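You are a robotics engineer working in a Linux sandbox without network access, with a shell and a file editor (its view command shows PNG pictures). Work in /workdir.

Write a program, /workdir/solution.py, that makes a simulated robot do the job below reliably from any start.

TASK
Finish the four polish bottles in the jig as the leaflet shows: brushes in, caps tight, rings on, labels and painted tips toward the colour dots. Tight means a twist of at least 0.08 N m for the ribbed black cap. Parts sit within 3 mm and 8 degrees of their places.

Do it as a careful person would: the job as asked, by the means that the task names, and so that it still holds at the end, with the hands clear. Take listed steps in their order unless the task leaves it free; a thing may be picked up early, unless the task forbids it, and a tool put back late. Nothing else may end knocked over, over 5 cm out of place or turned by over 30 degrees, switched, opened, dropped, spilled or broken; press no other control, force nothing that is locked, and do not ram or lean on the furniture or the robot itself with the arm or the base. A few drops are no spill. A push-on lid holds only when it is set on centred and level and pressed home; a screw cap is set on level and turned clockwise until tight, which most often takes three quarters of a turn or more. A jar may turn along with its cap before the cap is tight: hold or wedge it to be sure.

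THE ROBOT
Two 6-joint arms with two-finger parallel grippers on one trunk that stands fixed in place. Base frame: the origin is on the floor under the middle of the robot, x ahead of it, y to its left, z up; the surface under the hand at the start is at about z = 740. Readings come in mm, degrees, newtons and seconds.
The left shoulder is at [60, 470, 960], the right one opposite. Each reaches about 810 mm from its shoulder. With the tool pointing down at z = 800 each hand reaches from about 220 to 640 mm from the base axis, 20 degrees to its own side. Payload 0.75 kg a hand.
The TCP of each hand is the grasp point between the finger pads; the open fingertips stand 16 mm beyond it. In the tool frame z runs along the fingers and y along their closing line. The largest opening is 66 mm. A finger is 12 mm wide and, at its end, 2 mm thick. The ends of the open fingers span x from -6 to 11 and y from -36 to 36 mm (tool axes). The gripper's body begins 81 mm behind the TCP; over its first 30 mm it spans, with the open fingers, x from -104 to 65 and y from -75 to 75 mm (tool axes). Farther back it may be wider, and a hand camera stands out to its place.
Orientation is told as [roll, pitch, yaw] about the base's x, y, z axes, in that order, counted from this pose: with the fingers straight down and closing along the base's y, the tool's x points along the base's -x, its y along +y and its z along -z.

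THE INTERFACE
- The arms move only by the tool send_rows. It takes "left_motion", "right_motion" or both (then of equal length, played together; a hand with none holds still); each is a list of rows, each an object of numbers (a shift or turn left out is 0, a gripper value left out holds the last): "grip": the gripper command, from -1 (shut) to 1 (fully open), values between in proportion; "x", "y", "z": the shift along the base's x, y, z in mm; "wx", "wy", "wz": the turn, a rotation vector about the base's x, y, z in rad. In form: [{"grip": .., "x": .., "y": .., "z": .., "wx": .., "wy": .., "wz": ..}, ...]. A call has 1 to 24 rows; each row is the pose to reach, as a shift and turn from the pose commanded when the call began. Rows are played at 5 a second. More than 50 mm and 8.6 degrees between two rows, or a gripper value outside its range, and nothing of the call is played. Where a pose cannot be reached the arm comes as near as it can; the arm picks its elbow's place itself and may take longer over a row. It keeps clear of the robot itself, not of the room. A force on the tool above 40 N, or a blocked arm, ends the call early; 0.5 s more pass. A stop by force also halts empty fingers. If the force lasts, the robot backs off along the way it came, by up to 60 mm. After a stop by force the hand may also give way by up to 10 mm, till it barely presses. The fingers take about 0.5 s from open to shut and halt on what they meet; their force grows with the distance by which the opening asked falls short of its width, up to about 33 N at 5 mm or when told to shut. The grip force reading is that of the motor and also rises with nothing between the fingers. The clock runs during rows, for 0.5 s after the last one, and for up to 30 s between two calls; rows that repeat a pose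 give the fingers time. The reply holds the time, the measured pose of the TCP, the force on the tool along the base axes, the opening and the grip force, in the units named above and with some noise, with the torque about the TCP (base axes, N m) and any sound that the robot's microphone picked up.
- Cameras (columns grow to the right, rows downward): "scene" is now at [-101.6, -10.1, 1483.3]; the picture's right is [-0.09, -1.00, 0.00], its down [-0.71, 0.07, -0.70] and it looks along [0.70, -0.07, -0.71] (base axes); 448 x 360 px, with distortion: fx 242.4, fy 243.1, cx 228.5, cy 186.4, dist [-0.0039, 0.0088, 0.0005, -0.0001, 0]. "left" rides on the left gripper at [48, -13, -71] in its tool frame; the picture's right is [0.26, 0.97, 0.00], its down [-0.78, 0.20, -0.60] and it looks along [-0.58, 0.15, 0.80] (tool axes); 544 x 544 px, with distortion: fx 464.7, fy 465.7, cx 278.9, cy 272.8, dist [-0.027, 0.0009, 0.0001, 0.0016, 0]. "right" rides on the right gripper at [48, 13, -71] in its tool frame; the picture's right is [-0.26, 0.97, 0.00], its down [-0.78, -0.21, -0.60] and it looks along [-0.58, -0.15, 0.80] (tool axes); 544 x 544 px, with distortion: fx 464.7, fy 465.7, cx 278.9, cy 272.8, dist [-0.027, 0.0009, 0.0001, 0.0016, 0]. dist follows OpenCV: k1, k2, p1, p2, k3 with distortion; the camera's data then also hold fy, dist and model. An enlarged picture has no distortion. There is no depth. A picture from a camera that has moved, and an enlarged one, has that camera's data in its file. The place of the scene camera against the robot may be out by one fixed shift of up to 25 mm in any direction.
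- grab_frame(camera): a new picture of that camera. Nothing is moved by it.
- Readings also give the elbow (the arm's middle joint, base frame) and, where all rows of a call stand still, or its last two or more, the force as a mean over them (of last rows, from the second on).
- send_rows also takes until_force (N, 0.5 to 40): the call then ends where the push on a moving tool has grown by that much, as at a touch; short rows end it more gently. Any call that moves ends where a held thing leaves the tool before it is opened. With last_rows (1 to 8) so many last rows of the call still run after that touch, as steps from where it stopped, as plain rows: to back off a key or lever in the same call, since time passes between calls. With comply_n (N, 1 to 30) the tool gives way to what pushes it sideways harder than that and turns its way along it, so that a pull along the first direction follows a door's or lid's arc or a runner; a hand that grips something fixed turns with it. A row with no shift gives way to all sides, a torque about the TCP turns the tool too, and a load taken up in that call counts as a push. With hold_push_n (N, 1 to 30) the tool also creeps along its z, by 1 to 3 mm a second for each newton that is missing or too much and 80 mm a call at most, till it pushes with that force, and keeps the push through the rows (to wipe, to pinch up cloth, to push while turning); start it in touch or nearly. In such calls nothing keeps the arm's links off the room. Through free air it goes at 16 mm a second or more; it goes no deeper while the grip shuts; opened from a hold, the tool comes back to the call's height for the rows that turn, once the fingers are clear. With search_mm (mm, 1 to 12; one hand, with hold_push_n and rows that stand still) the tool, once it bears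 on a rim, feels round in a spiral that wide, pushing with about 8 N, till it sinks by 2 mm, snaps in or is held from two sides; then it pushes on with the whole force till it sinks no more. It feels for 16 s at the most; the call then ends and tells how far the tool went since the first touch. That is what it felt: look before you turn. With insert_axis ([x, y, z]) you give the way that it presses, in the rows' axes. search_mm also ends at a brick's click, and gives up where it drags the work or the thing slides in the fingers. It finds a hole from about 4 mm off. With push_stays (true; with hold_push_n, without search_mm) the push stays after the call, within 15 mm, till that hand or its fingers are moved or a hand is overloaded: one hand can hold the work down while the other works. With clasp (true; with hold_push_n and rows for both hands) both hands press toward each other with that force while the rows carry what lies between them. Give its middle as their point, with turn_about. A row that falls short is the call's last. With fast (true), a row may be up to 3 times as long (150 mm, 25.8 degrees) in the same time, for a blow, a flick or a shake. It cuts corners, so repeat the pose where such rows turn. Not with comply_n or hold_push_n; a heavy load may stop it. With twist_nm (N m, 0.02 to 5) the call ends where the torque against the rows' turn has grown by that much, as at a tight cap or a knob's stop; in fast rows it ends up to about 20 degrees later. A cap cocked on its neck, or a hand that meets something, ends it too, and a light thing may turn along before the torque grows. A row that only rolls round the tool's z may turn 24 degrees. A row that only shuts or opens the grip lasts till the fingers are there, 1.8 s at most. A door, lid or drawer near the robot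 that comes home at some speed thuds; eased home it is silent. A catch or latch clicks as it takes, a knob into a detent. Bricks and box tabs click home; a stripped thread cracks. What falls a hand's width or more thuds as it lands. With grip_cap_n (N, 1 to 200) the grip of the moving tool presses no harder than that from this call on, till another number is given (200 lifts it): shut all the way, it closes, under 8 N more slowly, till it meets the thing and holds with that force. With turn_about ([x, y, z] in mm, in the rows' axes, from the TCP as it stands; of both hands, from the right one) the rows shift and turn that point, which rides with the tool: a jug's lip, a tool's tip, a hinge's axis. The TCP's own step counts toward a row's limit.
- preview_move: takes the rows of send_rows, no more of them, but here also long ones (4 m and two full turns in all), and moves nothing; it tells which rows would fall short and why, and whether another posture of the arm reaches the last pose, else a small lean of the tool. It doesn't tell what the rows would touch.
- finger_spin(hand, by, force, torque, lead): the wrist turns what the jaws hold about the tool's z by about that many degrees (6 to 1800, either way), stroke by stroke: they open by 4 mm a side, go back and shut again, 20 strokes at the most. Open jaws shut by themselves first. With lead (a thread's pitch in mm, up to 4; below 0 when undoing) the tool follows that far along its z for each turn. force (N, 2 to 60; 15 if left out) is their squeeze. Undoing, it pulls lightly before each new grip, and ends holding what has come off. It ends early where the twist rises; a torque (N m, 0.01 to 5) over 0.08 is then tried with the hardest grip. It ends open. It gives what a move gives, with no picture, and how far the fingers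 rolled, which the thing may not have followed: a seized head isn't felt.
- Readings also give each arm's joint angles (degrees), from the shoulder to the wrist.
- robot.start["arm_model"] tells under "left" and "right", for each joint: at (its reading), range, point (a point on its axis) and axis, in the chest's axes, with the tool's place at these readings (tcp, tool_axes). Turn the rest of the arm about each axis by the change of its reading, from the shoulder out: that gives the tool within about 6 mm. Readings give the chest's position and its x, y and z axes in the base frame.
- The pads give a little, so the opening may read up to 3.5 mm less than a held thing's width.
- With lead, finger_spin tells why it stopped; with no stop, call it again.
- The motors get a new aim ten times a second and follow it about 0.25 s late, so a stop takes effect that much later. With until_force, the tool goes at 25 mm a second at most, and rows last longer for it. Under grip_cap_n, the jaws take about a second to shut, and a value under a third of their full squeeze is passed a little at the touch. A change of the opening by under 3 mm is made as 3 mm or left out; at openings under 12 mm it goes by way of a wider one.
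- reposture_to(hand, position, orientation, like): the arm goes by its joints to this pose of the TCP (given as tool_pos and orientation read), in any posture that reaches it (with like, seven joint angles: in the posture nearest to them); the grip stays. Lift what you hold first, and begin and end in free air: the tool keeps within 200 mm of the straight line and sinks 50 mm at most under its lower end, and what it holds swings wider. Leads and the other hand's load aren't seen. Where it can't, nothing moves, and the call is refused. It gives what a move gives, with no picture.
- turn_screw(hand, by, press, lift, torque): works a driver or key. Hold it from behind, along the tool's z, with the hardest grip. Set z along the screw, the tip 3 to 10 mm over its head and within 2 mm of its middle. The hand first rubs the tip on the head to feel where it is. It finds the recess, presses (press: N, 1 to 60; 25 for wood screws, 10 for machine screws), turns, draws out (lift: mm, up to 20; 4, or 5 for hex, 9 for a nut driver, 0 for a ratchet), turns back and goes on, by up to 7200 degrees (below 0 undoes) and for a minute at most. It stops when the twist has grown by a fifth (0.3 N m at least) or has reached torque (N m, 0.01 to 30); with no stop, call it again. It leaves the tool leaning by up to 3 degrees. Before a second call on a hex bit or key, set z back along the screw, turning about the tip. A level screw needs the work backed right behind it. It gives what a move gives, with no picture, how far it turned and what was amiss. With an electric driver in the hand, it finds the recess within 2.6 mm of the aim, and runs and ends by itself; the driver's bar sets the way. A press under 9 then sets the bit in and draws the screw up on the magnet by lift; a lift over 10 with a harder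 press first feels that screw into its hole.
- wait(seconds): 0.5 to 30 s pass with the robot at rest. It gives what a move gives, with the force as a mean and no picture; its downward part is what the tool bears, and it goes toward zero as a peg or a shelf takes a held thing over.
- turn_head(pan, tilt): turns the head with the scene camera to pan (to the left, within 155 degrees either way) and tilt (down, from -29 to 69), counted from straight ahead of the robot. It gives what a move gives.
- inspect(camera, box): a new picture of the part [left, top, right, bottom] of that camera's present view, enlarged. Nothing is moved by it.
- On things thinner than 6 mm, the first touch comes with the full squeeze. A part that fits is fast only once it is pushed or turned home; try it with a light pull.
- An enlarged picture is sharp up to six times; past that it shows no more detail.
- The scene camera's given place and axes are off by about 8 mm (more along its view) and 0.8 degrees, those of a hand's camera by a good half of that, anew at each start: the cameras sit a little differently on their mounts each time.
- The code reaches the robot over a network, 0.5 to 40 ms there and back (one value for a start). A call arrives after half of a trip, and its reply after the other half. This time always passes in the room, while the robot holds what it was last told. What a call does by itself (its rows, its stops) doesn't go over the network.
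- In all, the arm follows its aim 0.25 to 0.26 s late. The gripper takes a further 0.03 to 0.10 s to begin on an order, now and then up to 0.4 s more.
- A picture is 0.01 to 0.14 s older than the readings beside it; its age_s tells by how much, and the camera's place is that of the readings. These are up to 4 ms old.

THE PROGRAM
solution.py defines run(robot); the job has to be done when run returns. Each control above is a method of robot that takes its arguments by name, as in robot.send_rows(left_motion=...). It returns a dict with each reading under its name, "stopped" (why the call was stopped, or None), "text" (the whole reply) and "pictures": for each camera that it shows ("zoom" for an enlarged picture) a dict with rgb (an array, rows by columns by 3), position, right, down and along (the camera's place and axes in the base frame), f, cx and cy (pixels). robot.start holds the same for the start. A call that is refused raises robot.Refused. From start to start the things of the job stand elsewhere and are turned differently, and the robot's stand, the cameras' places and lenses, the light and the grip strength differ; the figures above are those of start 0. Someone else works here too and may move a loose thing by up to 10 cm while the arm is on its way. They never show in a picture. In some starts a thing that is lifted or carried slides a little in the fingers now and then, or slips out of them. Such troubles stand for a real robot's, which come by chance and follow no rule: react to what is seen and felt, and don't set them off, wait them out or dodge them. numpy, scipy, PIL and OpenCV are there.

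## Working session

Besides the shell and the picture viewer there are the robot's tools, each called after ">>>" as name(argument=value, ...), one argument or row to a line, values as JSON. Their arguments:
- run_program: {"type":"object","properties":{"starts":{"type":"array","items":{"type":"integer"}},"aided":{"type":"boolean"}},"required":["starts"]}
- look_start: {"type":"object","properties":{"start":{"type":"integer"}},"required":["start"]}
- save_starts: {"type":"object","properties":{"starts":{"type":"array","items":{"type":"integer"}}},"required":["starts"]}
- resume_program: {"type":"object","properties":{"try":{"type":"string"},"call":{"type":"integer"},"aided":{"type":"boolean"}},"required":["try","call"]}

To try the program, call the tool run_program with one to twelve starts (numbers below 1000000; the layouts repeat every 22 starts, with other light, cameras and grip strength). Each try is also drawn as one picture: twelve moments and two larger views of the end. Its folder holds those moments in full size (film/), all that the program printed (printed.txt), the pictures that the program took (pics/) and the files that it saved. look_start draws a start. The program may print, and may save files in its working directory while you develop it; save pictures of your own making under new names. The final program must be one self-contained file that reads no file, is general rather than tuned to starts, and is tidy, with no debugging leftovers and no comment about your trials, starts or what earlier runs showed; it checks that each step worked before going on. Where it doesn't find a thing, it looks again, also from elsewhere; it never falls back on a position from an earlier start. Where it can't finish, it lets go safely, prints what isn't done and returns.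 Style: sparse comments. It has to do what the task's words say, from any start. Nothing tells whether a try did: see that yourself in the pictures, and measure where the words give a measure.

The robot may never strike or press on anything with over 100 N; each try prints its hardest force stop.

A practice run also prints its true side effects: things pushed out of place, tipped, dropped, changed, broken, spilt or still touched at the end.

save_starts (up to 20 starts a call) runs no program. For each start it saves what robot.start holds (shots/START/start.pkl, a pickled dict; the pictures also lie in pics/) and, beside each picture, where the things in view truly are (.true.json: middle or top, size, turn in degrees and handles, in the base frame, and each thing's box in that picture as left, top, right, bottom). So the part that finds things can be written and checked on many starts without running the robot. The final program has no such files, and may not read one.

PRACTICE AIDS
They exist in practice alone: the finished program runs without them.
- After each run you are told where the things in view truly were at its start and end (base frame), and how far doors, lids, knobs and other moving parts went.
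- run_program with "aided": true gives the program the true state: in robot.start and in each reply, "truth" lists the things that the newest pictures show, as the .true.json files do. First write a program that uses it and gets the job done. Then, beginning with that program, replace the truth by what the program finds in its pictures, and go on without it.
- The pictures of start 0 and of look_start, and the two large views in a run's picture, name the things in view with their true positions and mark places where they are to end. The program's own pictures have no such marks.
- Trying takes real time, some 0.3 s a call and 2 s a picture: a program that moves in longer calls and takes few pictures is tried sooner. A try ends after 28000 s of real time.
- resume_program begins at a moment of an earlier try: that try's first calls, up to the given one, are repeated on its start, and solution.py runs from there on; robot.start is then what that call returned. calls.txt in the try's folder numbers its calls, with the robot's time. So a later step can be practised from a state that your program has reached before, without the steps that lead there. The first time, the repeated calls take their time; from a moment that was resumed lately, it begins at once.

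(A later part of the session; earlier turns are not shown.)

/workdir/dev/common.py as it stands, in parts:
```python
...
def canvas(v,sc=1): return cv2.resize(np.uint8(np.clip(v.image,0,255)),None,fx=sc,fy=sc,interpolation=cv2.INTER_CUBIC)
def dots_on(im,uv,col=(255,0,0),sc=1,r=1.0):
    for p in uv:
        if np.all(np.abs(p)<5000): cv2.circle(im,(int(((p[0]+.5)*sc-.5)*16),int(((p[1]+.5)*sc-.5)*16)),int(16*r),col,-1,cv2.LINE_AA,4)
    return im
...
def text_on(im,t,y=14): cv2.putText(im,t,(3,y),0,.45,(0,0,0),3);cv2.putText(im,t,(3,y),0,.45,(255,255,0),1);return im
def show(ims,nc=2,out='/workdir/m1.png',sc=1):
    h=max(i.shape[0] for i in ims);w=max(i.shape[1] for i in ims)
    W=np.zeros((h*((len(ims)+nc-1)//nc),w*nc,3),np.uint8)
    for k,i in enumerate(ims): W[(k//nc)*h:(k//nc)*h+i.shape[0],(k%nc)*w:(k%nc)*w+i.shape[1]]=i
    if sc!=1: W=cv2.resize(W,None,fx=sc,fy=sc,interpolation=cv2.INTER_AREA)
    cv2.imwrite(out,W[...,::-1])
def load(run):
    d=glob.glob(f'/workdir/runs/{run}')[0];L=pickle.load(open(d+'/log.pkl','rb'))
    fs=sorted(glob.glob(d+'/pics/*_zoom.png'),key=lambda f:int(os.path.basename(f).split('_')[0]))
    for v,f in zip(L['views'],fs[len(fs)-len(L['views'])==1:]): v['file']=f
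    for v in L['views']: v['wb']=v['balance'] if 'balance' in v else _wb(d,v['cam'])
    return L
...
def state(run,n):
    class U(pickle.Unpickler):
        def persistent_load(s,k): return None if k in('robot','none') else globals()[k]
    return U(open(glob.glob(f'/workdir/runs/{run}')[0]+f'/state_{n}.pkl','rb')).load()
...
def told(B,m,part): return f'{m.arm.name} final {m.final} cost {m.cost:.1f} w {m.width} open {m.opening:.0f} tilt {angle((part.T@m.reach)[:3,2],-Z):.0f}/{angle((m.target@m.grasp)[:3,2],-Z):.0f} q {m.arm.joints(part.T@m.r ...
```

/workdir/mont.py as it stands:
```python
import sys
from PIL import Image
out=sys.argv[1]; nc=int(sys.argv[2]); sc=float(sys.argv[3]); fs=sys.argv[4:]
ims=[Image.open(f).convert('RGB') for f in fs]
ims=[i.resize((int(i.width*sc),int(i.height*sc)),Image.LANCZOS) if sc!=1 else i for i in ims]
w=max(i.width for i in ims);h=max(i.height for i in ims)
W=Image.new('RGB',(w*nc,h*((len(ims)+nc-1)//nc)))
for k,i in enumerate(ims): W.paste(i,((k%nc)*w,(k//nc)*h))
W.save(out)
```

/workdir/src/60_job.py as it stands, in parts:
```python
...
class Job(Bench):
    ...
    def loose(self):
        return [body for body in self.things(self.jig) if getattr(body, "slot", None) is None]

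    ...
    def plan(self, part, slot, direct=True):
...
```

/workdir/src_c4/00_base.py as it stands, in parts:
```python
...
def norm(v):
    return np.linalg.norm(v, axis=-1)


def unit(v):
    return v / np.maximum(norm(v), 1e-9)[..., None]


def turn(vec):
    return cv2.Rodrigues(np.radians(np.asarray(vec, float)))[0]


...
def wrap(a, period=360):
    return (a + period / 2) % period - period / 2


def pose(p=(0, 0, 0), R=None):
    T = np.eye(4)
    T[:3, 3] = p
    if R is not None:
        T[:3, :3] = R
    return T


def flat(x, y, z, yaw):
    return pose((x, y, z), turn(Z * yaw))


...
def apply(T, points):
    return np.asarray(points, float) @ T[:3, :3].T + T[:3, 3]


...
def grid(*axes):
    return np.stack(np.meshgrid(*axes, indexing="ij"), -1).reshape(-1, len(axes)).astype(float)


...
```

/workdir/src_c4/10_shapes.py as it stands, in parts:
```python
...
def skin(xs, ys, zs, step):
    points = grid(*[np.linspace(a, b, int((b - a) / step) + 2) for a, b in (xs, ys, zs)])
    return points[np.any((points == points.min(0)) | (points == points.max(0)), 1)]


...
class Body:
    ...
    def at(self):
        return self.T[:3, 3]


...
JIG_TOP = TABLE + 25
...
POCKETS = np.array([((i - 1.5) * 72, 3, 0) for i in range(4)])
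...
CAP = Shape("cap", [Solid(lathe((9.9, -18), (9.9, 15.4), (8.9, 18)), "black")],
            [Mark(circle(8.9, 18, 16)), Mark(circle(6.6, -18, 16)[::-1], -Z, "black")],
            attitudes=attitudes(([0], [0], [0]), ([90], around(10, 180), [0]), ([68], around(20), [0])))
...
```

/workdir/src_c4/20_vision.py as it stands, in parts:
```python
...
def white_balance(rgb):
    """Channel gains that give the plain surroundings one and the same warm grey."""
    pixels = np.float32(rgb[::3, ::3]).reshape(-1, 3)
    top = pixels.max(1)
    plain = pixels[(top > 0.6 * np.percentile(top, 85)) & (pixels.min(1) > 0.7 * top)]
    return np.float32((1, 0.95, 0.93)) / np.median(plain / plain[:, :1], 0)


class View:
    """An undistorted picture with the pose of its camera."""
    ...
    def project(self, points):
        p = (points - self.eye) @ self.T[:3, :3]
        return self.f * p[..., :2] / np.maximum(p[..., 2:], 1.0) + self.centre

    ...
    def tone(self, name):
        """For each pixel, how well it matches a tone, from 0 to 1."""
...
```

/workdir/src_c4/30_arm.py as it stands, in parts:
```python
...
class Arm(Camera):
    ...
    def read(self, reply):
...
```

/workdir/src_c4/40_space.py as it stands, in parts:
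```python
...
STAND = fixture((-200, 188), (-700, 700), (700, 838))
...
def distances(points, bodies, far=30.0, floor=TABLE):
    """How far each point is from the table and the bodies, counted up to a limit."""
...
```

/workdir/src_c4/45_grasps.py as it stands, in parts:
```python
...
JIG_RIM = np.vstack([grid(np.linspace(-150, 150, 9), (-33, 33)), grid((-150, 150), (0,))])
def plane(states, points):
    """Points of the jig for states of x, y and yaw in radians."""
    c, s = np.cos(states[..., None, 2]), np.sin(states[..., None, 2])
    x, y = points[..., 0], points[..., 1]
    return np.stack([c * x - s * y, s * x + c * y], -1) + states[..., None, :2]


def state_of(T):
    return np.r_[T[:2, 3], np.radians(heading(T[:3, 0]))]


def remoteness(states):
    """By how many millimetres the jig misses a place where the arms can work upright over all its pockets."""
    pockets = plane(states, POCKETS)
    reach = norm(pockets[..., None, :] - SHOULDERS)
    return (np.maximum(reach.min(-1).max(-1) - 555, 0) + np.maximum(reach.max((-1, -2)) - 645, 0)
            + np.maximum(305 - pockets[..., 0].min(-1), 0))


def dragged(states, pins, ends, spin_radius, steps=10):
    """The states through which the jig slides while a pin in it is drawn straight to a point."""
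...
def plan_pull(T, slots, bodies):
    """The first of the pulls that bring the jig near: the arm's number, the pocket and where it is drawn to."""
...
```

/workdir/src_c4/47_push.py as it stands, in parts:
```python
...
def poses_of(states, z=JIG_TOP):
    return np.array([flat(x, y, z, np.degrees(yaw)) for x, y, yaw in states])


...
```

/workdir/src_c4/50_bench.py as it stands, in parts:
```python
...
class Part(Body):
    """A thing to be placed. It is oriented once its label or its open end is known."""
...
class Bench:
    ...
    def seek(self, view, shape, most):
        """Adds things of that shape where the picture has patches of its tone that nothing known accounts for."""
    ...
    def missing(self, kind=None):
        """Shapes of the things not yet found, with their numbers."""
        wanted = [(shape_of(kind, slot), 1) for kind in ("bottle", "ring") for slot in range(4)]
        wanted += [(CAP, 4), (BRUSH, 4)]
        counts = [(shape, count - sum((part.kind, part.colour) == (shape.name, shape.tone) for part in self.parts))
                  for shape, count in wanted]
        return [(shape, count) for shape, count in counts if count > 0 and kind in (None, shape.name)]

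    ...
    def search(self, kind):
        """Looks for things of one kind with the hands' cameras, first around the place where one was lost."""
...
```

```bash
cd /workdir; cat > dev/simpull2.py <<'E'
import sys,re
exec(open('/workdir/dev/common.py').read())
RIM=skin((-150,150),(-33,33),(0,1),4)[:,:2]
best={}
for d in sorted(glob.glob('runs/0[3456][0-9]_*')):
    if os.path.exists(d+'/log.txt'):
        m=re.search(r'\[(\d+) .*== prepare',open(d+'/log.txt').read())
        if m and int(m[1])<100: best.setdefault(int(d.split('start')[1])%22,[]).append((d,int(m[1])))
def layout(L):
    for d,n in best.get(L,[])[::-1]:
        try: return os.path.basename(d),state(os.path.basename(d),n)
        except Exception as e: continue
    return None,None
if __name__=='__main__':
  part,parts=map(int,sys.argv[1:3])
  for L in list(range(22))[part::parts]:
    name,B=layout(L)
    if B is None: print('L',L,'none'); continue
    bodies=B.loose()+[STAND]; out=f'L{L} {name}'; caps=[b for b in bodies if getattr(b,'kind','')=='cap']; rest=[b for b in bodies if b not in caps]
    for rad in (85,105):
        st=state_of(B.jig.T); n=0; least=[99,99]
        while remoteness(st)>(20 if n else 30) and n<7:
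            _,slot,end=plan_pull(poses_of([st])[0],range(4),bodies); tr=dragged(st[None],POCKETS[[slot]],end[None],rad,20)[:,0]; st=tr[-1]; n+=1
            pts=plane(tr[3:],RIM).reshape(-1,2)
            least=[min(l,distances(np.c_[pts,np.full(len(pts),750.)],g,60,-np.inf).min()) for l,g in zip(least,(caps,rest))]
        out+=f' | n {n} caps {least[0]:.0f} rest {least[1]:.0f} remote {remoteness(st):.0f}'
    print(out,flush=True)
E
(python3 dev/simpull2.py 0 2 > /tmp/a0 2>&1 & python3 dev/simpull2.py 1 2 > /tmp/a1 2>&1; wait); cat /tmp/a0 /tmp/a1 | sort -V; grep -h -A1 "] pull" runs/06[016]_*/log.txt | grep -v "^--" | head -5; grep -h "find_jig\|] pull" runs/066_start2207/log.txt | head -8
```

```text
L0 061_start2112 | n 2 caps 60 rest 40 remote 7 | n 2 caps 60 rest 39 remote 8
L1 066_start2201 | n 2 caps 49 rest 38 remote 4 | n 2 caps 60 rest 43 remote 12
L2 066_start2202 | n 2 caps 60 rest 56 remote 5 | n 2 caps 60 rest 55 remote 13
L3 061_start2115 | n 3 caps 37 rest 24 remote 0 | n 2 caps 48 rest 24 remote 13
L4 066_start2204 | n 2 caps -9 rest 19 remote 12 | n 3 caps -9 rest 16 remote 0
L5 061_start2117 | n 2 caps 37 rest 41 remote 6 | n 2 caps 43 rest 42 remote 12
L6 066_start2206 | n 3 caps 39 rest 38 remote 4 | n 3 caps 28 rest 31 remote 14
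L7 066_start2207 | n 2 caps 60 rest 56 remote 3 | n 2 caps 60 rest 54 remote 3
L8 061_start2120 | n 2 caps 60 rest 32 remote 0 | n 3 caps 60 rest 28 remote 1
L9 066_start2209 | n 3 caps 16 rest 29 remote 0 | n 3 caps 14 rest 28 remote 11
L10 061_start2122 | n 2 caps 60 rest 52 remote 9 | n 2 caps 60 rest 52 remote 0
L11 066_start2211 | n 2 caps 18 rest 27 remote 4 | n 2 caps 18 rest 27 remote 13
L12 066_start2212 | n 2 caps 60 rest 37 remote 0 | n 2 caps 60 rest 37 remote 14
L13 061_start2125 | n 2 caps 60 rest 31 remote 16 | n 3 caps 58 rest 33 remote 1
L14 066_start2214 | n 2 caps 60 rest 39 remote 6 | n 2 caps 60 rest 37 remote 6
L15 066_start2215 | n 2 caps 60 rest 34 remote 14 | n 2 caps 60 rest 34 remote 1
L16 061_start2128 | n 3 caps 60 rest 42 remote 0 | n 3 caps 60 rest 39 remote 0
L17 066_start2217 | n 2 caps 60 rest 58 remote 0 | n 2 caps 60 rest 56 remote 7
L18 061_start2130 | n 2 caps 60 rest 25 remote 5 | n 2 caps 60 rest 39 remote 10
L19 066_start2219 | n 2 caps 18 rest 28 remote 0 | n 2 caps 18 rest 27 remote 0
L20 048_start152 | n 2 caps 60 rest 25 remote 5 | n 2 caps 60 rest 24 remote 16
L21 048_start153 | n 2 caps 32 rest 29 remote 4 | n 2 caps 31 rest 28 remote 0
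[54 93s v22] pull left slot 0 to [333.27 250.79]
[74 124s v25] find_jig (330.5,27.5,765.0) yaw -72 tilt 0.0 remote 7 [([327.0, 28.0, 752.0], -72.0, 0)]
[74 124s v25] pull left slot 2 to [343.57 -12.35]
[88 152s v31] == bring_jig [] real 88
[55 104s v20] pull left slot 1 to [336.45  94.29]
[4 7s v2] find_jig (545.6,-35.4,765.0) yaw 168 tilt 0.0 remote 313 [([548.0, -37.0, 752.0], 168.0, 0)]
[57 98s v22] find_jig (386.0,78.0,765.0) yaw 153 tilt 0.0 remote 79 [([390.0, 77.0, 752.0], 153.0, 0)]
[57 98s v22] pull left slot 3 to [295.94 124.92]
[72 123s v25] find_jig (377.0,66.0,765.0) yaw 147 tilt 0.0 remote 83 [([381.0, 65.0, 752.0], 147.0, 0)]
[72 123s v25] pull left slot 0 to [367.65 -86.93]
[89 149s v28] find_jig (330.5,12.3,765.0) yaw 118 tilt 0.0 remote 28 [([335.0, 12.0, 752.0], 118.0, 0)]
[89 149s v28] pull right slot 0 to [380.77 -80.65]
[103 170s v31] find_jig (343.5,15.8,765.0) yaw 113 tilt 0.0 remote 7 [([348.0, 15.0, 752.0], 113.0, 0)]
```

```bash
cd /workdir; cat > dev/pulldev.py <<'E'
import re
exec(open('/workdir/dev/common.py').read())
rows=[]
for d in sorted(glob.glob('runs/0[456][0-9]_*')):
    if not os.path.exists(d+'/log.txt'): continue
    st=[]
    for l in open(d+'/log.txt'):
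        m=re.search(r'find_jig \(([-\d.]+),([-\d.]+),[\d.]+\) yaw (-?\d+)',l)
        if m: st.append(np.r_[float(m[1]),float(m[2]),np.radians(float(m[3]))])
        m=re.search(r'\] pull (\w+) slot (\d) to \[\s*([-\d.]+)\s+([-\d.]+)',l)
        if m and len(st)>1:
            slot=int(m[2]);end=np.array([float(m[3]),float(m[4])])
            pred=dragged(st[-2][None],POCKETS[[slot]],end[None],95)[-1,0]
            s0=plane(st[-2],POCKETS[[slot]])[0]; got=plane(st[-1],POCKETS[[slot]])[0]; u=unit(end-s0)
            rows.append([norm(end-s0),(got-end)@u,np.cross(u,got-end),np.degrees(wrap(np.degrees(st[-1][2]-pred[2]))*np.pi/180),norm(plane(pred,JIG_RIM)-plane(st[-1],JIG_RIM)).max()])
rows=np.array(rows);print(len(rows))
for k,n in enumerate('length over side yaw rim'.split()): print(n,np.percentile(rows[:,k],[0,5,25,50,75,95,100]).round(1))
E
python3 dev/pulldev.py 2>&1 | grep -v Warn; cat > /tmp/l4.py <<'E'
exec(open('/workdir/dev/simpull2.py').read().split("if __name__")[0])
ims=[]
for L in (4,9,11,19):
    name,B=layout(L); im=np.full((600,800,3),255,np.uint8)
    px=lambda p: np.int32(np.c_[400-p[:,1]*.8,600-(p[:,0]-120)*.8])
    bodies=B.loose()+[STAND]
    for b in bodies:
        for s in b.shape.solids: cv2.fillConvexPoly(im,cv2.convexHull(px(apply(b.T,s.points))),(0,0,0) if getattr(b,'kind','')=='cap' else (170,170,170))
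    st=state_of(B.jig.T); n=0
    box=np.array([(-150,-33),(150,-33),(150,33),(-150,33)])
    cv2.polylines(im,[px(plane(st,box))],True,(0,0,255),2)
    while remoteness(st)>(20 if n else 30) and n<7:
        _,slot,end=plan_pull(poses_of([st])[0],range(4),bodies); tr=dragged(st[None],POCKETS[[slot]],end[None],95,5)[:,0]; st=tr[-1]; n+=1
        for t in tr: cv2.polylines(im,[px(plane(t,box))],True,[(255,0,0),(0,160,0),(200,0,200),(0,200,200)][(n-1)%4],1+(t is tr[-1]))
    ims.append(text_on(im,f'L{L}'))
show(ims,2)
E
python3 /tmp/l4.py
```

```text
  rows.append([norm(end-s0),(got-end)@u,np.cross(u,got-end),np.degrees(wrap(np.degrees(st[-1][2]-pred[2]))*np.pi/180),norm(plane(pred,JIG_RIM)-plane(st[-1],JIG_RIM)).max()])
314
length [ 29.2  29.9  85.1 122.5 194.  207.7 218.9]
over [-234.  -105.1   -3.1    1.9    5.8   14.9   38.6]
side [-91.   -8.2  -3.7  -0.2   4.1   9.3  58.6]
yaw [-32.1 -13.2  -6.3  -2.1   3.4  13.2  40.3]
rim [  3.3   8.7  15.2  25.4  47.2 141.5 267.6]
```

View /workdir/m1.png

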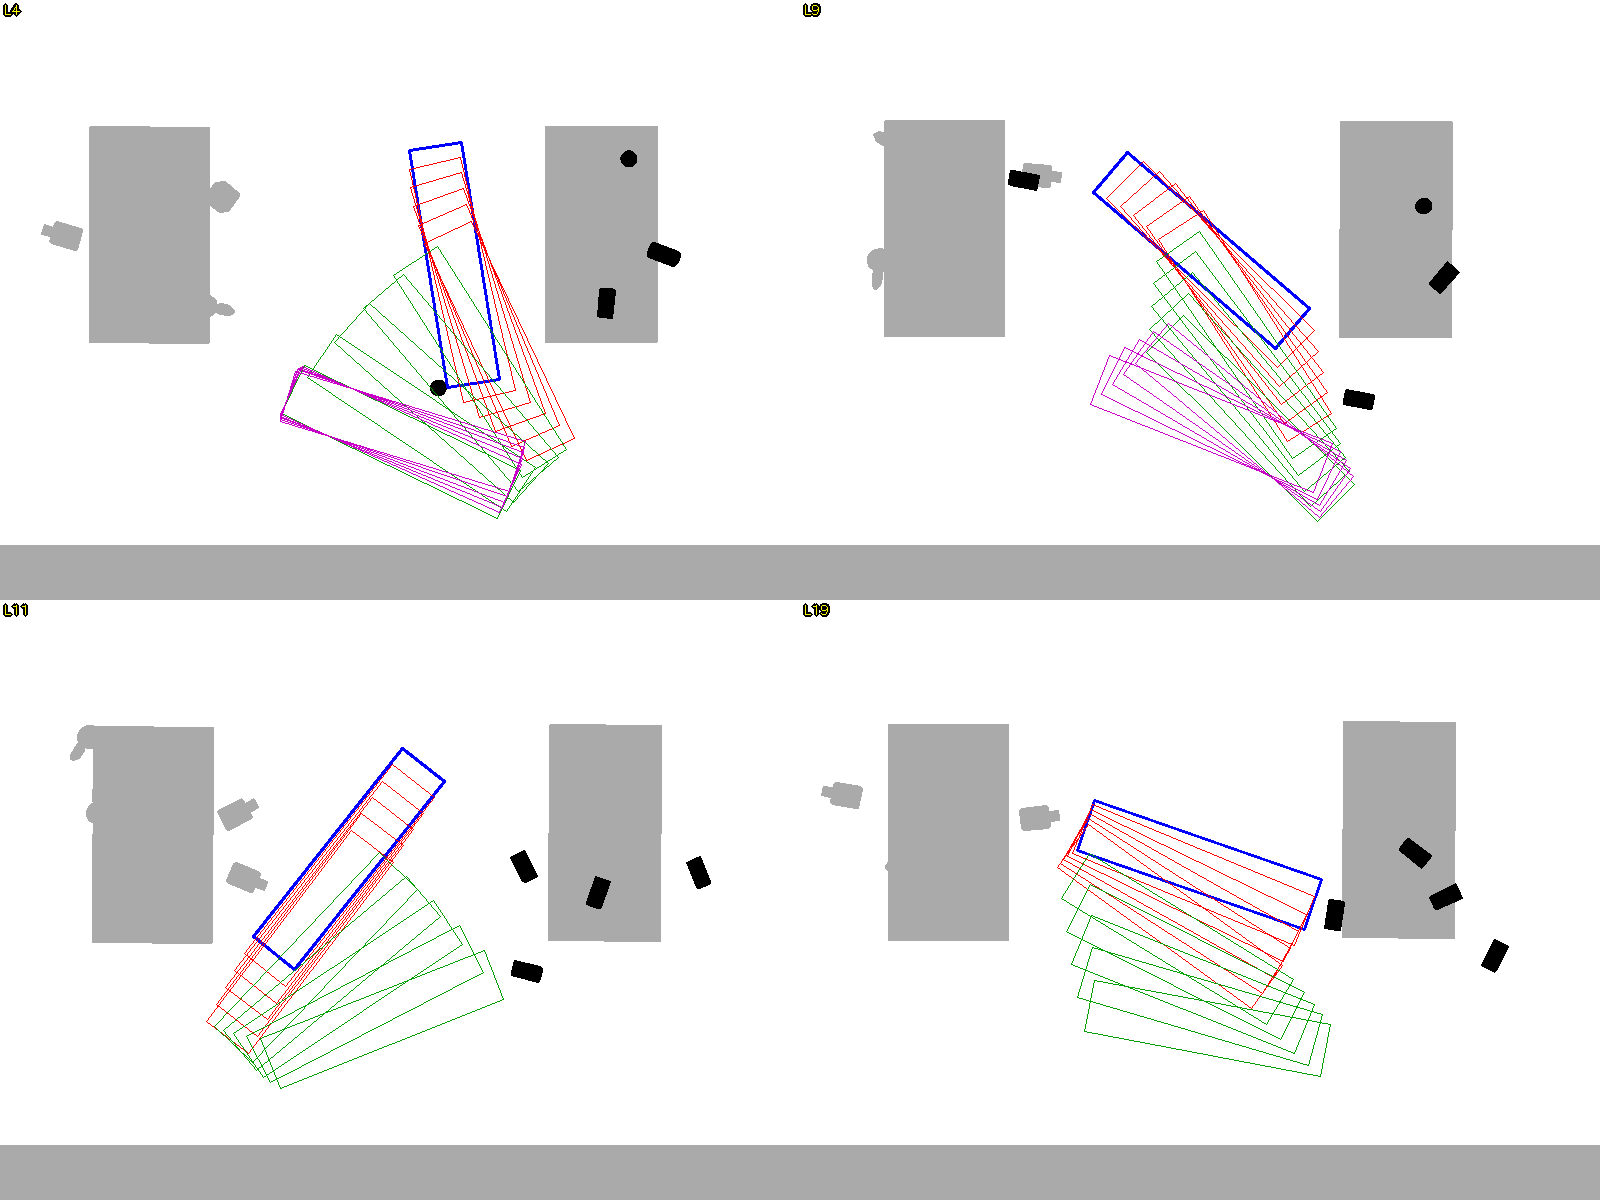

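```bash
cd /workdir; cat > dev/falsies.py <<'E'
exec(open('/workdir/dev/simpull2.py').read().split("if __name__")[0])
for L in range(22):
    for d,n in best.get(L,[]):
        try: B=state(os.path.basename(d),n)
        except Exception as e: continue
        out=[]
        for p in B.parts:
            if p.kind=='brush': continue
            others=[o for o in B.parts if o is not p and o.kind!='brush']
            dd=distances(apply(p.T,p.shape.surface),others,30,-np.inf)
            if dd.min()<0: out.append(f'{p.colour}-{p.kind} {p.at.round()} min {dd.min():.1f} frac {(dd<0).mean():.2f}')
        miss=[(s.name,s.tone,k) for s,k in B.missing()]
        if out or miss: print(L,os.path.basename(d),out,miss)
E
python3 dev/falsies.py; sed -n 140,260p src/20_vision.py
```

```text
0 035_start0 ['black-cap [ 430. -270.  750.] min -1.5 frac 0.02', 'black-cap [ 447. -240.  758.] min -1.5 frac 0.02'] []
0 042_start110 [] [('cap', 'black', 1)]
0 048_start154 [] [('cap', 'black', 1)]
0 061_start2112 [] [('cap', 'black', 1)]
9 043_start119 ['purple-bottle [648. 198. 754.] min -8.1 frac 0.12', 'black-cap [641. 220. 750.] min -10.5 frac 0.33'] []
9 066_start2209 ['purple-bottle [650. 198. 754.] min -7.5 frac 0.09', 'black-cap [645. 220. 750.] min -13.6 frac 0.38'] []
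12 037_start12 ['teal-bottle [602. 192. 754.] min -8.8 frac 0.10', 'black-cap [589. 213. 750.] min -11.3 frac 0.31'] []
12 044_start122 ['teal-bottle [604. 189. 754.] min -9.1 frac 0.12', 'black-cap [591. 210. 750.] min -9.9 frac 0.33'] []
12 047_start144 ['teal-bottle [602. 191. 754.] min -9.0 frac 0.09', 'black-cap [589. 213. 750.] min -11.0 frac 0.34'] []
13 047_start145 ['pink-bottle [590. 206. 754.] min -4.9 frac 0.05', 'black-cap [562. 227. 750.] min -8.0 frac 0.18'] []
13 060_start13 ['pink-bottle [589. 204. 754.] min -7.5 frac 0.07', 'black-cap [569. 226. 750.] min -10.1 frac 0.23'] []
14 044_start124 ['teal-bottle [586. 199. 754.] min -8.9 frac 0.13', 'black-cap [574. 216. 750.] min -11.2 frac 0.37'] []
14 066_start2214 ['teal-bottle [588. 197. 754.] min -8.9 frac 0.13', 'black-cap [577. 213. 750.] min -10.8 frac 0.40'] []
18 033_start18 [] [('bottle', 'teal', 1), ('ring', 'teal', 1)]
20 038_start20 ['purple-bottle [759. 252. 754.] min -7.6 frac 0.08', 'black-cap [739. 258. 754.] min -13.0 frac 0.49'] []
    for mark in shape.marks:
        rays = unit(apply(inv(T), view.eye) - mark.points)
        rise = rays @ mark.facing
        keep = rise > 0.15
        if mark.window:
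            radius, level = mark.window
            keep = norm((mark.points * rays[:, 2:] + rays * (level - mark.points[:, 2:]))[:, :2]) < radius * abs(rise)
        along = -mark.along * np.sign(rise)[:, None] @ T[:3, :3].T
        pieces.append((apply(T, mark.points[keep]), along[keep], mark.tone, id(shape.solids[0]) if mark.window else 0))
    counts = [len(piece[0]) for piece in pieces]
    points, along = (np.vstack([piece[i] for piece in pieces]) for i in (0, 1))
    tones = np.repeat(np.array([piece[2] for piece in pieces], object), counts)
    owners = np.repeat([piece[3] for piece in pieces], counts)
    uv = view.project(points)
    normals = unit(view.project(points + 0.1 * along) - uv)[:, ::-1] * (1, -1)
    keep = view.shows(uv) & ~hidden(view.eye, points, others, tones)
    traced = owners != 0
    if len(shape.solids) > 1:
        keep &= ~hidden(view.eye, points, [Body(shape, T)], np.where(traced, tones, None), owners, 0.1)
    return points[keep], normals[keep], tones[keep]


def find_edges(view, uv, normals, tones, radius):
    """Offset along each normal to the likeliest edge, and how clear that edge is."""
    view.tone("black")
    pitch = max(0.5, radius / 12, min(radius, 5) / 4)
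    steps = np.arange(-radius - 5 * pitch, radius + 5.1 * pitch, pitch)
    line = uv[:, None] + normals[:, None] * steps[:, None]
    aside = normals[:, None, ::-1] * (1.5, -1.5)
    profile = sum(sample(view.smooth, line + k * aside) for k in (-1, 0, 1)) / 3
    slope = norm(profile[:, 2:] - profile[:, :-2]) / np.sqrt(2 * pitch)
    before, here, after = slope[:, 3:-5], slope[:, 4:-4], slope[:, 5:-3]
    clear = ramp(here, 1.2, 6) * ((here >= before) & (here > after))
    for tone in set(tones) - {None}:
        rows = tones == tone
        match = profile[rows].max(2) if tone == "black" else sample(view.tone(tone), line[rows])
        inside = (match[:, :-10] + match[:, 2:-8]) / 2
        outside = (match[:, 8:-2] + match[:, 10:]) / 2
        if tone == "black":
            clear[rows] *= ramp(inside / (outside + 5), 0.95, 0.7) * ramp(inside, 135, 95)
        else:
            least = 0.8 * inside if tone == "white" else 0.5 * (1 - outside)
            clear[rows] *= np.maximum(ramp(inside - outside, 0, 0.5), least)
    offsets = steps[5:-5]
    best = (clear * np.minimum(here, 40) ** 0.3 * np.exp(-(offsets / radius) ** 2)).argmax(1)
    a, b, c, clear = (m[np.arange(len(uv)), best] for m in (before, here, after, clear))
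    return offsets[best] + pitch * np.clip((a - c) / np.minimum(2 * (a - 2 * b + c), -1e-6), -1, 1), clear


def pixel_motion(view, points, normals, about):
    """How far points move along their normals in the picture for each part of a step."""
    p = (points - view.eye) @ view.T[:3, :3]
    g = np.c_[normals, -np.sum(normals * p[:, :2], 1) / p[:, 2]] * (view.f / p[:, 2:]) @ view.T[:3, :3].T
    return np.hstack([g, np.radians(np.cross(points - about, g))])


class Fit:
    """A shape drawn onto the edges in pictures, starting from a guess with its covariance.

    The pose is the one that the first picture shows; each other camera may be off a little.
    """

    def __init__(self, views, shape, guess, cov, others=(), reach=4.0, start=None):
        self.shape, self.T, self.cov = shape, guess if start is None else start, cov
        self.score, self.count = 0.0, 0
        prior = np.linalg.inv(block_diag(cov, *[spread(*[view.slop] * 3, 0.3, 0.3, 0.3) for view in views[1:]]))
        slips = np.zeros((len(views), 6))
        for stage in np.geomspace(reach, 0.6, int(2.5 + 2 * np.log(reach / 0.6))):
            traces = [self.trace(view, moved(self.T, slip), stage, others) for view, slip in zip(views, slips)]
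            counts = [len(trace[0]) for trace in traces]
            if counts[0] < 10:
                return
            points, motion, offset, clear = (np.concatenate(column) for column in zip(*traces))
            source = np.repeat(np.arange(len(views)), counts)
            J = np.hstack([motion] + [motion * (source == i)[:, None] for i in range(1, len(views))])
            drift = np.r_[gap(self.T, guess, self.T[:3, 3]), slips[1:].ravel()]
            step = np.zeros(len(prior))
            for width in (0.4, 0.25, 0.15, 0.15):
                weight = 11 * clear / (1 + ((offset - J @ step) / width) ** 2)
                info = (J.T * weight) @ J
                step = np.linalg.solve(info + prior, (J.T * weight) @ offset - prior @ drift)
            self.T = moved(self.T, step[:6])
            slips[1:] += step[6:].reshape(-1, 6)
        good = clear / (1 + ((offset - J @ step) / 0.5) ** 4)
        self.scores = [good[source == i].sum() / max(count, 1) for i, count in enumerate(counts)]
        self.score, self.count = good.sum() / (len(points) + 2), counts[0]
        self.info, self.cov = info[:6, :6], np.linalg.inv(info + prior)[:6, :6]
        self.poses = [moved(self.T, slip) for slip in slips]

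    @property
    def evidence(self):
        return (self.score - 0.4) * self.count

    def trace(self, view, T, reach, others):
        """Edge points, how they move and how far off they are, in units of the search radius."""
        points, normals, tones = outline(view, self.shape, T, view.screens + list(others))
        if not len(points):
            return points, np.zeros((0, 6)), np.zeros(0), np.zeros(0)
        radius = max(2.0, reach * view.scale(T[:3, 3]))
        offset, clear = find_edges(view, view.project(points), normals, tones, radius)
        return points, pixel_motion(view, points, normals, T[:3, 3]) / radius, offset / radius, clear
```

```bash
cd /workdir; cp -r src src_c5; cat > /tmp/t.py <<'E'
exec(open('/workdir/dev/simpull2.py').read().split("if __name__")[0])
name,B=layout(9)
P='runs/070_start2319/pics'
def jview(n):
    d=json.load(open(f'{P}/{n}_zoom.json')); T=pose(np.array(d['position']),np.array([d['right'],d['down'],d['along']]).T)
    return View(cv2.imread(f'{P}/{n}_zoom.png')[...,::-1]*white_balance(cv2.imread(f'{P}/000_right.png')[...,::-1]),d['f'],(d['cx'],d['cy']),T,[],1.5)
B.parts=[]; B.jig.T=flat(350,-20,JIG_TOP,-105)
ims=[]
for n in (1262,1162,917):
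    v=jview(n); B.parts=[]
    f=B.seek(v,CAP,1); print(n,[brief for brief in [(p.at.round(),p.T[:3,2]) for p in f]])
    im=canvas(v); ims+= [im,np.uint8(np.dstack([v.tone('black')*255]*3))]
    dots_on(im,v.project(grid([188],range(-700,700,5),[740,838])))
show(ims,2,sc=.8)
B.parts=[]
for x in (200,210):
  for yaw in (0,20,90):
    p=Part(CAP,pose((x,-222,750),turn(Z*yaw)@turn(X*90))); p.oriented=True
    try: m=B.plan(p,2); print(x,yaw,told(B,m,p))
    except Trouble as t: print(x,yaw,t)
E
python3 /tmp/t.py
```

```text
1262 [(array([ 295., -131.,  783.]), array([0.01, 0.  , 1.  ]))]
1162 []
917 []
200 0 right final False cost 9.9 w 36.0 open 52 tilt 18/18 q [ 51.77  24.73 125.83  14.79  44.31  34.07] [ 34.72  33.65 106.58  -6.59  59.04  -1.7 ]
200 20 right final False cost 12.1 w 36.0 open 47 tilt 27/27 q [ 49.98  30.21 118.4   14.62  56.15  23.76] [ 27.    37.71 101.72   6.8   67.06  18.29]
200 90 right final True cost 5.3 w 19.8 open 36 tilt 45/45 q [  42.46   38.29  111.53   23.99   71.23 -159.04] [40.95 52.04 65.85 36.2  84.87 56.82]
210 0 right final False cost 9.1 w 36.0 open 52 tilt 27/27 q [ 46.75  29.74 119.48  18.23  54.28  27.5 ] [ 27.    37.71 101.72   6.8   67.06  18.29]
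210 20 right final False cost 9.7 w 36.0 open 52 tilt 27/27 q [ 51.02  31.89 114.57   9.65  59.66  19.06] [ 27.    37.71 101.72   6.8   67.06  18.29]
210 90 right final True cost 5.3 w 19.8 open 36 tilt 45/45 q [  41.5    39.03  109.67   23.12   72.46 -158.92] [40.95 52.04 65.85 36.2  84.87 56.82]
```

View /workdir/m1.png

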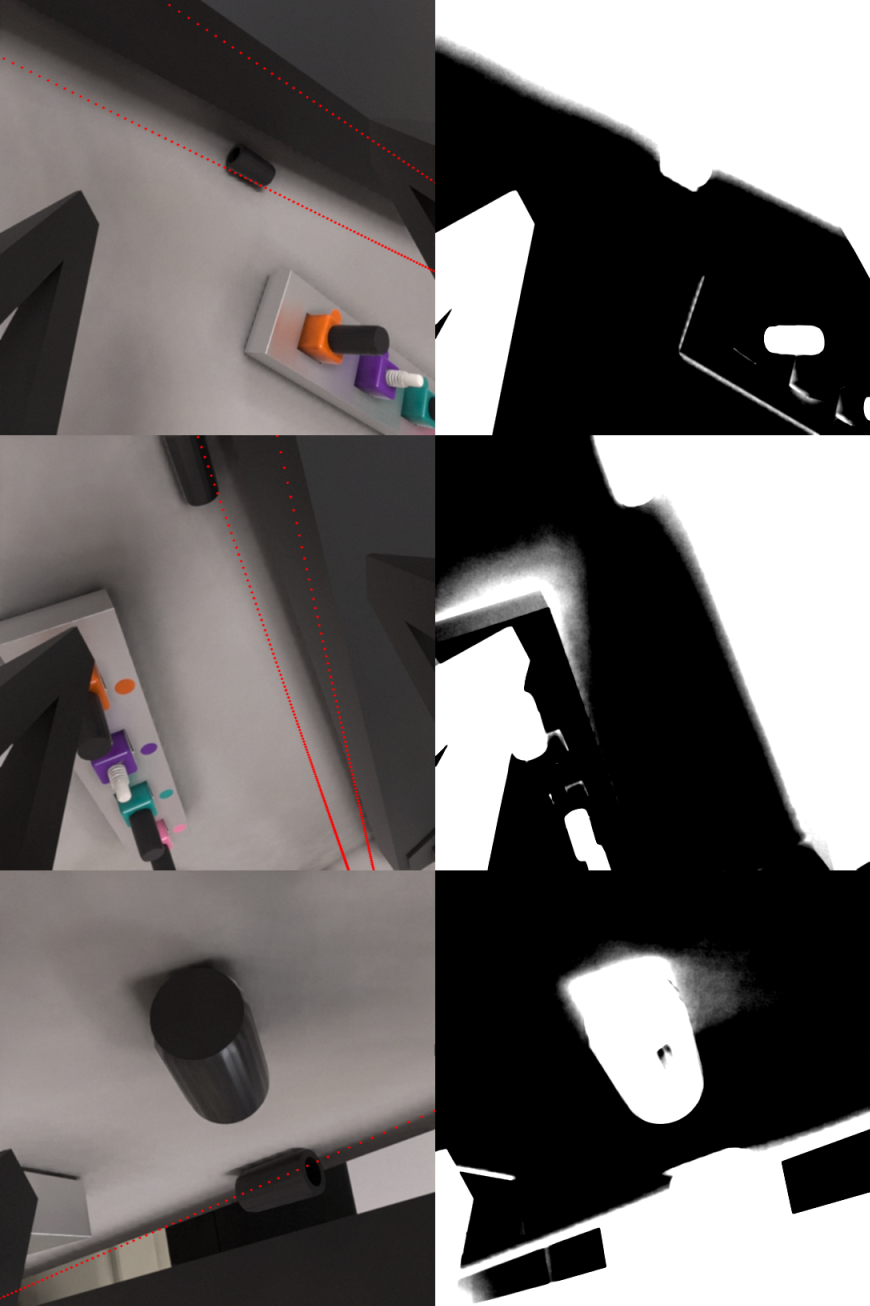

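```bash
cd /workdir; P=runs/070_start2319/pics; python3 mont.py m1.png 3 1 $(for i in 670 683 717; do echo $P/${i}_zoom.png; done); sed -n 668,720p runs/070_start2319/calls.txt | awk '{printf "%s:%s:%s ",$1,$2,substr($4,1,1)}'; cat src/30_arm.py
```

```text
668:1115.3:i 669:1121.1:s 670:1122.8:s 671:1122.8:i 672:1128.7:s 673:1129.6:s 674:1129.6:i 675:1129.7:i 676:1132.1:s 677:1136.7:s 678:1136.7:i 679:1137.9:s 680:1139.6:s 681:1141.3:s 682:1143.1:s 683:1144.8:s 684:1146.5:s 685:1152.1:s 686:1153.6:s 687:1153.6:i 688:1155.3:s 689:1157.0:s 690:1158.7:s 691:1159.7:s 692:1160.8:s 693:1161.9:s 694:1162.6:s 695:1163.3:s 696:1164.1:s 697:1164.8:s 698:1165.5:s 699:1166.2:s 700:1167.6:s 701:1169.7:s 702:1170.8:s 703:1175.8:s 704:1175.8:i 705:1178.0:s 706:1179.7:s 707:1181.5:s 708:1183.2:s 709:1183.9:s 710:1184.7:s 711:1185.4:s 712:1186.1:s 713:1187.0:s 714:1188.3:s 715:1189.3:s 716:1190.0:s 717:1191.5:s 718:1192.9:s 719:1195.8:s 720:1196.5:s 

# ------------------------------------------------------- cameras and arms

def picture_pose(picture):
    axes = np.array([picture[name] for name in ("right", "down", "along")], float).T
    return pose(picture["position"], Rotation.from_matrix(axes).as_matrix())


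class Camera:
    """Subclasses tell where it is, given the errors found so far."""

    def __init__(self, robot, name, sigmas):
        self.robot, self.name, self.sigmas = robot, name, np.array(sigmas, float)
        self.errors, self.cov = np.zeros(len(sigmas)), np.diag(self.sigmas ** 2)
        self.lens = robot.start["pictures"][name]
        self.size = np.array(self.lens["rgb"].shape[1::-1])
        self.balance, self.q = white_balance(self.lens["rgb"]), None

    def screens(self):
        return []

    def pixel(self, point):
        p = apply(inv(self.place(self.q)), point)
        return self.lens["f"] * p[..., :2] / np.maximum(p[..., 2:], 1) + (self.lens["cx"], self.lens["cy"])

    def look(self, at=None, span=None):
        """The whole view, or the part of it that shows a ball of that radius."""
        corner, size = np.zeros(2), self.size
        if at is not None:
            depth = max(apply(inv(self.place(self.q)), at)[2], 1)
            size = self.size * np.clip(2 * span * self.lens["f"] / depth / self.size.min(), 1 / 6, 1)
            corner = np.clip(self.pixel(at) - size / 2, 0, self.size - size)
        box = [int(v) for v in np.round(np.r_[corner, corner + size])]
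        picture = self.robot.inspect(camera=self.name, box=box)["pictures"]["zoom"]
        view = View(picture["rgb"] * self.balance, picture["f"], (picture["cx"], picture["cy"]),
                    self.place(self.q), self.screens(), self.slop)
        view.camera, view.q = self, self.q
        return view

    def doubt(self, q, about):
        """Covariance of the pose that a thing at that place seems to have."""
        J = self.jacobian(q, about)
        return J @ self.cov @ J.T + self.jitter(q, about)

    def jitter(self, q, about):
        J = np.hstack([slides(np.eye(3)), screws(np.eye(3), self.place(q)[:3, 3], about)])
        return J @ spread(0.4, 0.4, 0.4, *[self.wobble] * 3) @ J.T


class Head(Camera):
    wobble, slop = 0.02, 4.0

    def __init__(self, robot):
        super().__init__(robot, "scene", [15, 15, 15, 0.8, 0.8, 0.8])
        self.given = picture_pose(self.lens)

    def place(self, q):
        return moved(self.given, self.errors)

    def jacobian(self, q, about):
        return np.hstack([slides(np.eye(3)), screws(np.eye(3), self.place(q)[:3, 3], about)])


PAD = np.array([3.4, 0.0, 12.0])
LENS = np.array([48.05, 0.0, -70.95])
FRICTION = np.array([0.27, 0.68, 0.42, 0.12, 0.15, 0.27])
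RUN_UP = np.array([0.4, 1.2, 0.6, 1.0, 1.2, 0.8])
GIVE = np.array([0.75, 0.16, 0.15, 0.75, 0.35, 0.0])


def sag(q):
    """How far the command has to lead each joint to bear the arm's weight."""
    T, places, axes = chain(q)
    links = ((1, 0.8, places[2] / 2), (2, 0.7, (places[2] + places[3]) / 2),
             (5, 0.9, places[3] + 90 * T[:3, 2] - 5 * T[:3, 0]))
    lean = np.cross(Z, axes)
    return GIVE * 9.81e-3 * sum(mass * np.sum((centre - places) * lean, 1) * (np.arange(6) <= last)
                                for last, mass, centre in links)


def yielding(q):
    """How far the joints and the fingertips give way for each newton on the tips."""
    T, places, axes = chain(q)
    levers = np.cross(axes, apply(T, PAD) - places)
    turns = GIVE[:, None] * levers / 1000
    return turns, levers.T @ np.radians(turns)


class Arm(Camera):
    """Its errors: six joint offsets, a shift of the shoulder, a step of the camera on its mount."""
    wobble, slop = 0.15, 1.5

    def __init__(self, robot, name):
        super().__init__(robot, name, [1.5, 1.5, 1.5, 3, 3, 3, 6, 6, 4, 4, 4, 4, 0.5, 0.5, 0.5])
        self.side = 1 if name == "left" else -1
        self.shoulder = np.array([60.0, 470.0 * self.side, 960.0])
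        self.read(robot.start)
        self.slack, self.grip, self.sighted = np.zeros(6), 1.0, False
        self.load = self.held = None
        self.order, self.spindle = self.lead(self.q), 0 * Z
        axes = self.nominal(self.q)[:3, :3].T @ picture_pose(self.lens)[:3, :3]
        self.given = pose(LENS - Y * 12.72 * self.side, axes)

    def read(self, reply):
        R = Rotation.from_euler("xyz", reply[self.name + "_orientation"], degrees=True).as_matrix() @ DOWN
        q = joints_for(pose(np.array(reply[self.name + "_tool_pos"]) - self.shoulder, R))
        told = np.array(reply[self.name + "_joint angles"])[[0, 1, 3, 4, 5, 6]]
        told = told * ((-1, 1, 1, -1, 1, -1) if self.side > 0 else 1)
        self.q = q if np.all(np.abs(q - told) < 1.5) else told
        self.opening = reply[self.name + "_opening"]
        self.force, self.twist = reply[self.name + "_contact_force"], reply[self.name + "_moment"][2]
        self.stopped = reply.get("stopped")

    def nominal(self, q):
        return shifted(chain(q)[0], self.shoulder)

    def lead(self, q):
        return self.nominal(q + sag(q) + FRICTION * self.slack)

    def tool(self, q=None):
        return shifted(self.nominal((self.q if q is None else q) + self.errors[:6]), self.errors[6:9])

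    def joints(self, T):
        """NaN where out of reach, or where the elbow would swing out to the side, toward the wall."""
        q = joints_for(shifted(T, -self.shoulder - self.errors[6:9])) - self.errors[:6]
        swing, lean = np.radians(q[..., :1]), np.radians(q[..., 1:2])
        outward = self.side * np.sin(swing) * (UPPER_ARM[0] * np.cos(lean) + UPPER_ARM[2] * np.sin(lean))
        return np.where(outward < 55, q, np.nan)

    def mount(self):
        return moved(self.given, self.errors[9:])

    def place(self, q):
        return self.tool(q) @ self.mount()

    def jacobian(self, q, about):
        T, places, axes = chain(q + self.errors[:6])
        return np.hstack([screws(axes, places + self.shoulder + self.errors[6:9], about), slides(np.eye(3)),
                          slides(T[:3, :3].T), screws(T[:3, :3].T, self.place(q)[:3, 3], about)])

    def screens(self):
        return [Body(fingers(self.opening), self.tool())]

    def dropped(self):
        return self.load is not None and self.opening < 3

    def play(self, orders, grips=None, **options):
        """Sends commanded poses, split up as far as the limits on rows ask."""
        rows, last = [], self.order
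        for i, order in enumerate(orders):
            step = gap(order, last)
            count = int(max(norm(step[:3]) / 48, norm(step[3:]) / 8.3)) + 1
            rows += [(moved(last, step * k / count), self.grip if grips is None else grips[i])
                     for k in range(1, count + 1)]
            last = order
        for first in range(0, len(rows), 24):
            batch = rows[first:first + 24]
            steps = [gap(order, self.order) * np.r_[1, 1, 1, [np.pi / 180] * 3] for order, _ in batch]
            motion = [dict(zip(("x", "y", "z", "wx", "wy", "wz", "grip"), map(float, (*step, grip))))
                      for step, (_, grip) in zip(steps, batch)]
            try:
                self.read(self.robot.send_rows(**{self.name + "_motion": motion}, **options))
            except self.robot.Refused as refusal:
                raise Trouble(f"a move was refused: {refusal}")
            self.order, self.grip = batch[-1]
            if self.stopped:
                self.slack = np.zeros(6)
                self.order, self.spindle = self.lead(self.q), 0.1 * Z
                return False
        return True

    def anchor(self):
        """Reckons the commanded pose anew after a free move; the spindle averages what these tell of its z axis."""
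        order = self.lead(self.q)
        self.order, self.spindle = order, 0.95 * order[:3, :3].T @ self.order[:3, :3] @ self.spindle + Z

    def follow(self, path, free=True, hold=1, **options):
        """Runs through joint angles, leading each joint by its friction and its sag."""
        orders, last = [], self.q
        for q in path:
            slack = np.where(np.abs(q - last) > 0.02, np.sign(q - last), self.slack)
            reverses, self.slack = any(slack[:3] != self.slack[:3]), slack
            orders += [self.lead(last)] * (reverses and not orders) + [self.lead(q)]
            last = q
        done = self.play(orders + orders[-1:] * hold, **options)
        if self.dropped():
            raise Trouble(f"the {self.load.kind} has slipped out")
        if free and done:
            self.anchor()
        return done

    def line(self, T, pace=8.0, **options):
        """Moves the tool straight to a pose, by that many millimetres a row."""
        start = self.tool()
        step = gap(T, start)
        shares = np.linspace(0, 1, int(max(norm(step[:3]) / pace, norm(step[3:]) / 5)) + 2)[1:]
        path = self.joints(np.array([moved(start, step * share) for share in shares]))
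        path = path[np.isfinite(path).all(1)]
        if len(path) < 0.6 * len(shares):
            raise Trouble("out of reach")
        return self.follow(path, **options)

    def miss(self, T, point=PAD):
        return gap(T, self.tool(), apply(self.tool(), point))

    def push(self):
        """By how many millimetres the command lies lower than the last free move has needed."""
        return self.lead(self.q)[2, 3] - self.order[2, 3]

    def nudge(self, step, point=PAD, rows=1):
        about = apply(self.order, point)
        return self.play([moved(self.order, step * (k + 1) / rows, about) for k in range(rows)])

    def shove(self, poses):
        """Creeps through poses with the force that it takes, a little upward against jamming; tells how many it met."""
        force, last = np.zeros(2), self.q
        for count, T in enumerate(poses):
            q = self.joints(T)
            if not within_limits(q):
                return count
            self.slack, last = np.where(np.abs(q - last) > 0.02, np.sign(q - last), self.slack), q
            turns, shifts = yielding(q)
            for _ in range(8):
                order = self.lead(q + turns @ np.r_[force, 0.15 * norm(force)])
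                if norm(force) > 20 or not self.nudge(gap(order, self.order), 0 * Z) or self.miss(T)[2] < -6:
                    return count
                force += 0.5 * np.linalg.solve(shifts[:2, :2], self.miss(T)[:2])
                if norm(self.miss(T)[:2]) < 3.5:
                    break
        return len(poses)

    def roll(self, by, pace=8.0, sink=0.0, **options):
        """Turns the last joint alone; clockwise from above for a hand that points down."""
        step = np.r_[-Z * sink, self.order[:3, :3] @ unit(self.spindle) * by]
        count = int(abs(by) / pace + 0.99)
        return self.play([moved(self.order, step * (k + 1) / count) for k in range(count)], **options)

    def settle(self, T, point=PAD, onward=-Z, within=0.6, tries=5):
        """Runs up to a pose, each joint from the side on which it will go on, till friction leaves little miss."""
        trend = self.joints(shifted(T, onward * 15)) - self.joints(T)
        self.slack, mark = np.where(trend < -0.05, -1.0, 1.0), T
        for count in range(tries):
            q = self.joints(mark)
            if not np.isfinite(q).all():
                raise Trouble("out of reach")
            lags = [RUN_UP + 2 * FRICTION] * 2 + [RUN_UP * k for k in (0.6, 0.3, 0, 0)]
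            if not self.play([self.lead(q - self.slack * lag) for lag in lags]):
                raise Trouble("the hand met something")
            miss = self.miss(T, point)
            if norm(np.cross(miss[:3], onward)) < within * (1 + 0.15 * count) and norm(miss[:3]) < 2.5:
                break
            mark = moved(mark, miss * (0.6, 0.6, 0.6, 0.3, 0.3, 0.3), apply(mark, point))
        self.anchor()

    def sweep(self, *corners, pace=40.0):
        """Joint angles along a path through the corners, easing in and out."""
        corners = np.array([self.q, *corners])
        lengths = np.max(np.abs(np.diff(corners, axis=0)) * (10, 10, 7, 5, 5, 5), 1) + 1e-6
        run = np.r_[0, np.cumsum(lengths)]
        count = int(run[-1] / pace + 2)
        pace_of = np.minimum(1, np.minimum(np.arange(count) + 1, count - np.arange(count) - 0.6) / 2.5)
        at = np.cumsum(pace_of) / pace_of.sum() * run[-1]
        return np.stack([np.interp(at, run, corners[:, j]) for j in range(6)], 1)

    def set_opening(self, opening, hold=3, **options):
        self.play([self.order] * (1 + hold), [np.clip(opening / 33 - 1, -1, 1)] * (1 + hold), **options)


class Calibration:
    """Finds the errors of arms and cameras from pictures of the fingers and of flat things."""

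    def __init__(self, cameras):
        self.cameras, self.sightings, self.places, self.marks = cameras, [], [], {}

    def mark(self, body):
        """From now on the body counts as a landmark that lies at a new place."""
        self.marks[body] = len(self.places)
        self.places.append(body.T)

    def add(self, view, fit, body=None):
        """Takes in a fit of a landmark or, with none given, of the fingers."""
        rough = 0.8 if fit.shape.name == "board" else 0.15
        cov = np.linalg.inv(fit.info + np.eye(6) * 1e-4) + spread(rough, rough, rough, 0.1, 0.1, 0.1)
        seen = inv(view.T) @ fit.T
        self.sightings.append((view.camera, view.q, seen, cov, self.marks.get(body)))
        self.solve()
        view.renew()
        fit.T = view.T @ seen
        if body:
            body.T = self.places[self.marks[body]]

    def solve(self):
        ends = np.cumsum([0] + [len(camera.errors) for camera in self.cameras])
        spans = {camera: slice(a, b) for camera, a, b in zip(self.cameras, ends, ends[1:])}
        sigmas = np.concatenate([camera.sigmas for camera in self.cameras] + [[1e3] * 3] * len(self.places))
        level = np.eye(6)[:, [0, 1, 5]]
        for _ in range(3):
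            H = np.diag(sigmas ** -2.0)
            g = H @ np.concatenate([camera.errors for camera in self.cameras] + [np.zeros(3)] * len(self.places))
            for camera, q, seen, cov, index in self.sightings:
                seen = camera.place(q) @ seen
                about = seen[:3, 3]
                J = np.zeros((6, len(sigmas)))
                J[:, spans[camera]] = camera.jacobian(q, about)
                if index is None:
                    J[:, spans[camera]][:, :9] = 0
                    miss = -gap(camera.tool(q), seen)
                else:
                    J[:, ends[-1] + 3 * index:][:, :3] = -level
                    miss, cov = -gap(self.places[index], seen), cov + camera.jitter(q, about)
                W = np.linalg.inv(cov)
                W /= np.sqrt(1 + miss @ W @ miss / 12)
                H += J.T @ W @ J
                g += J.T @ W @ miss
            step = -np.linalg.solve(H, g)
            for camera, span in spans.items():
                camera.errors, camera.cov = camera.errors + step[span], np.linalg.inv(H[span, span])
            self.places = [moved(T, level @ d) for T, d in zip(self.places, step[ends[-1]:].reshape(-1, 3))]
```

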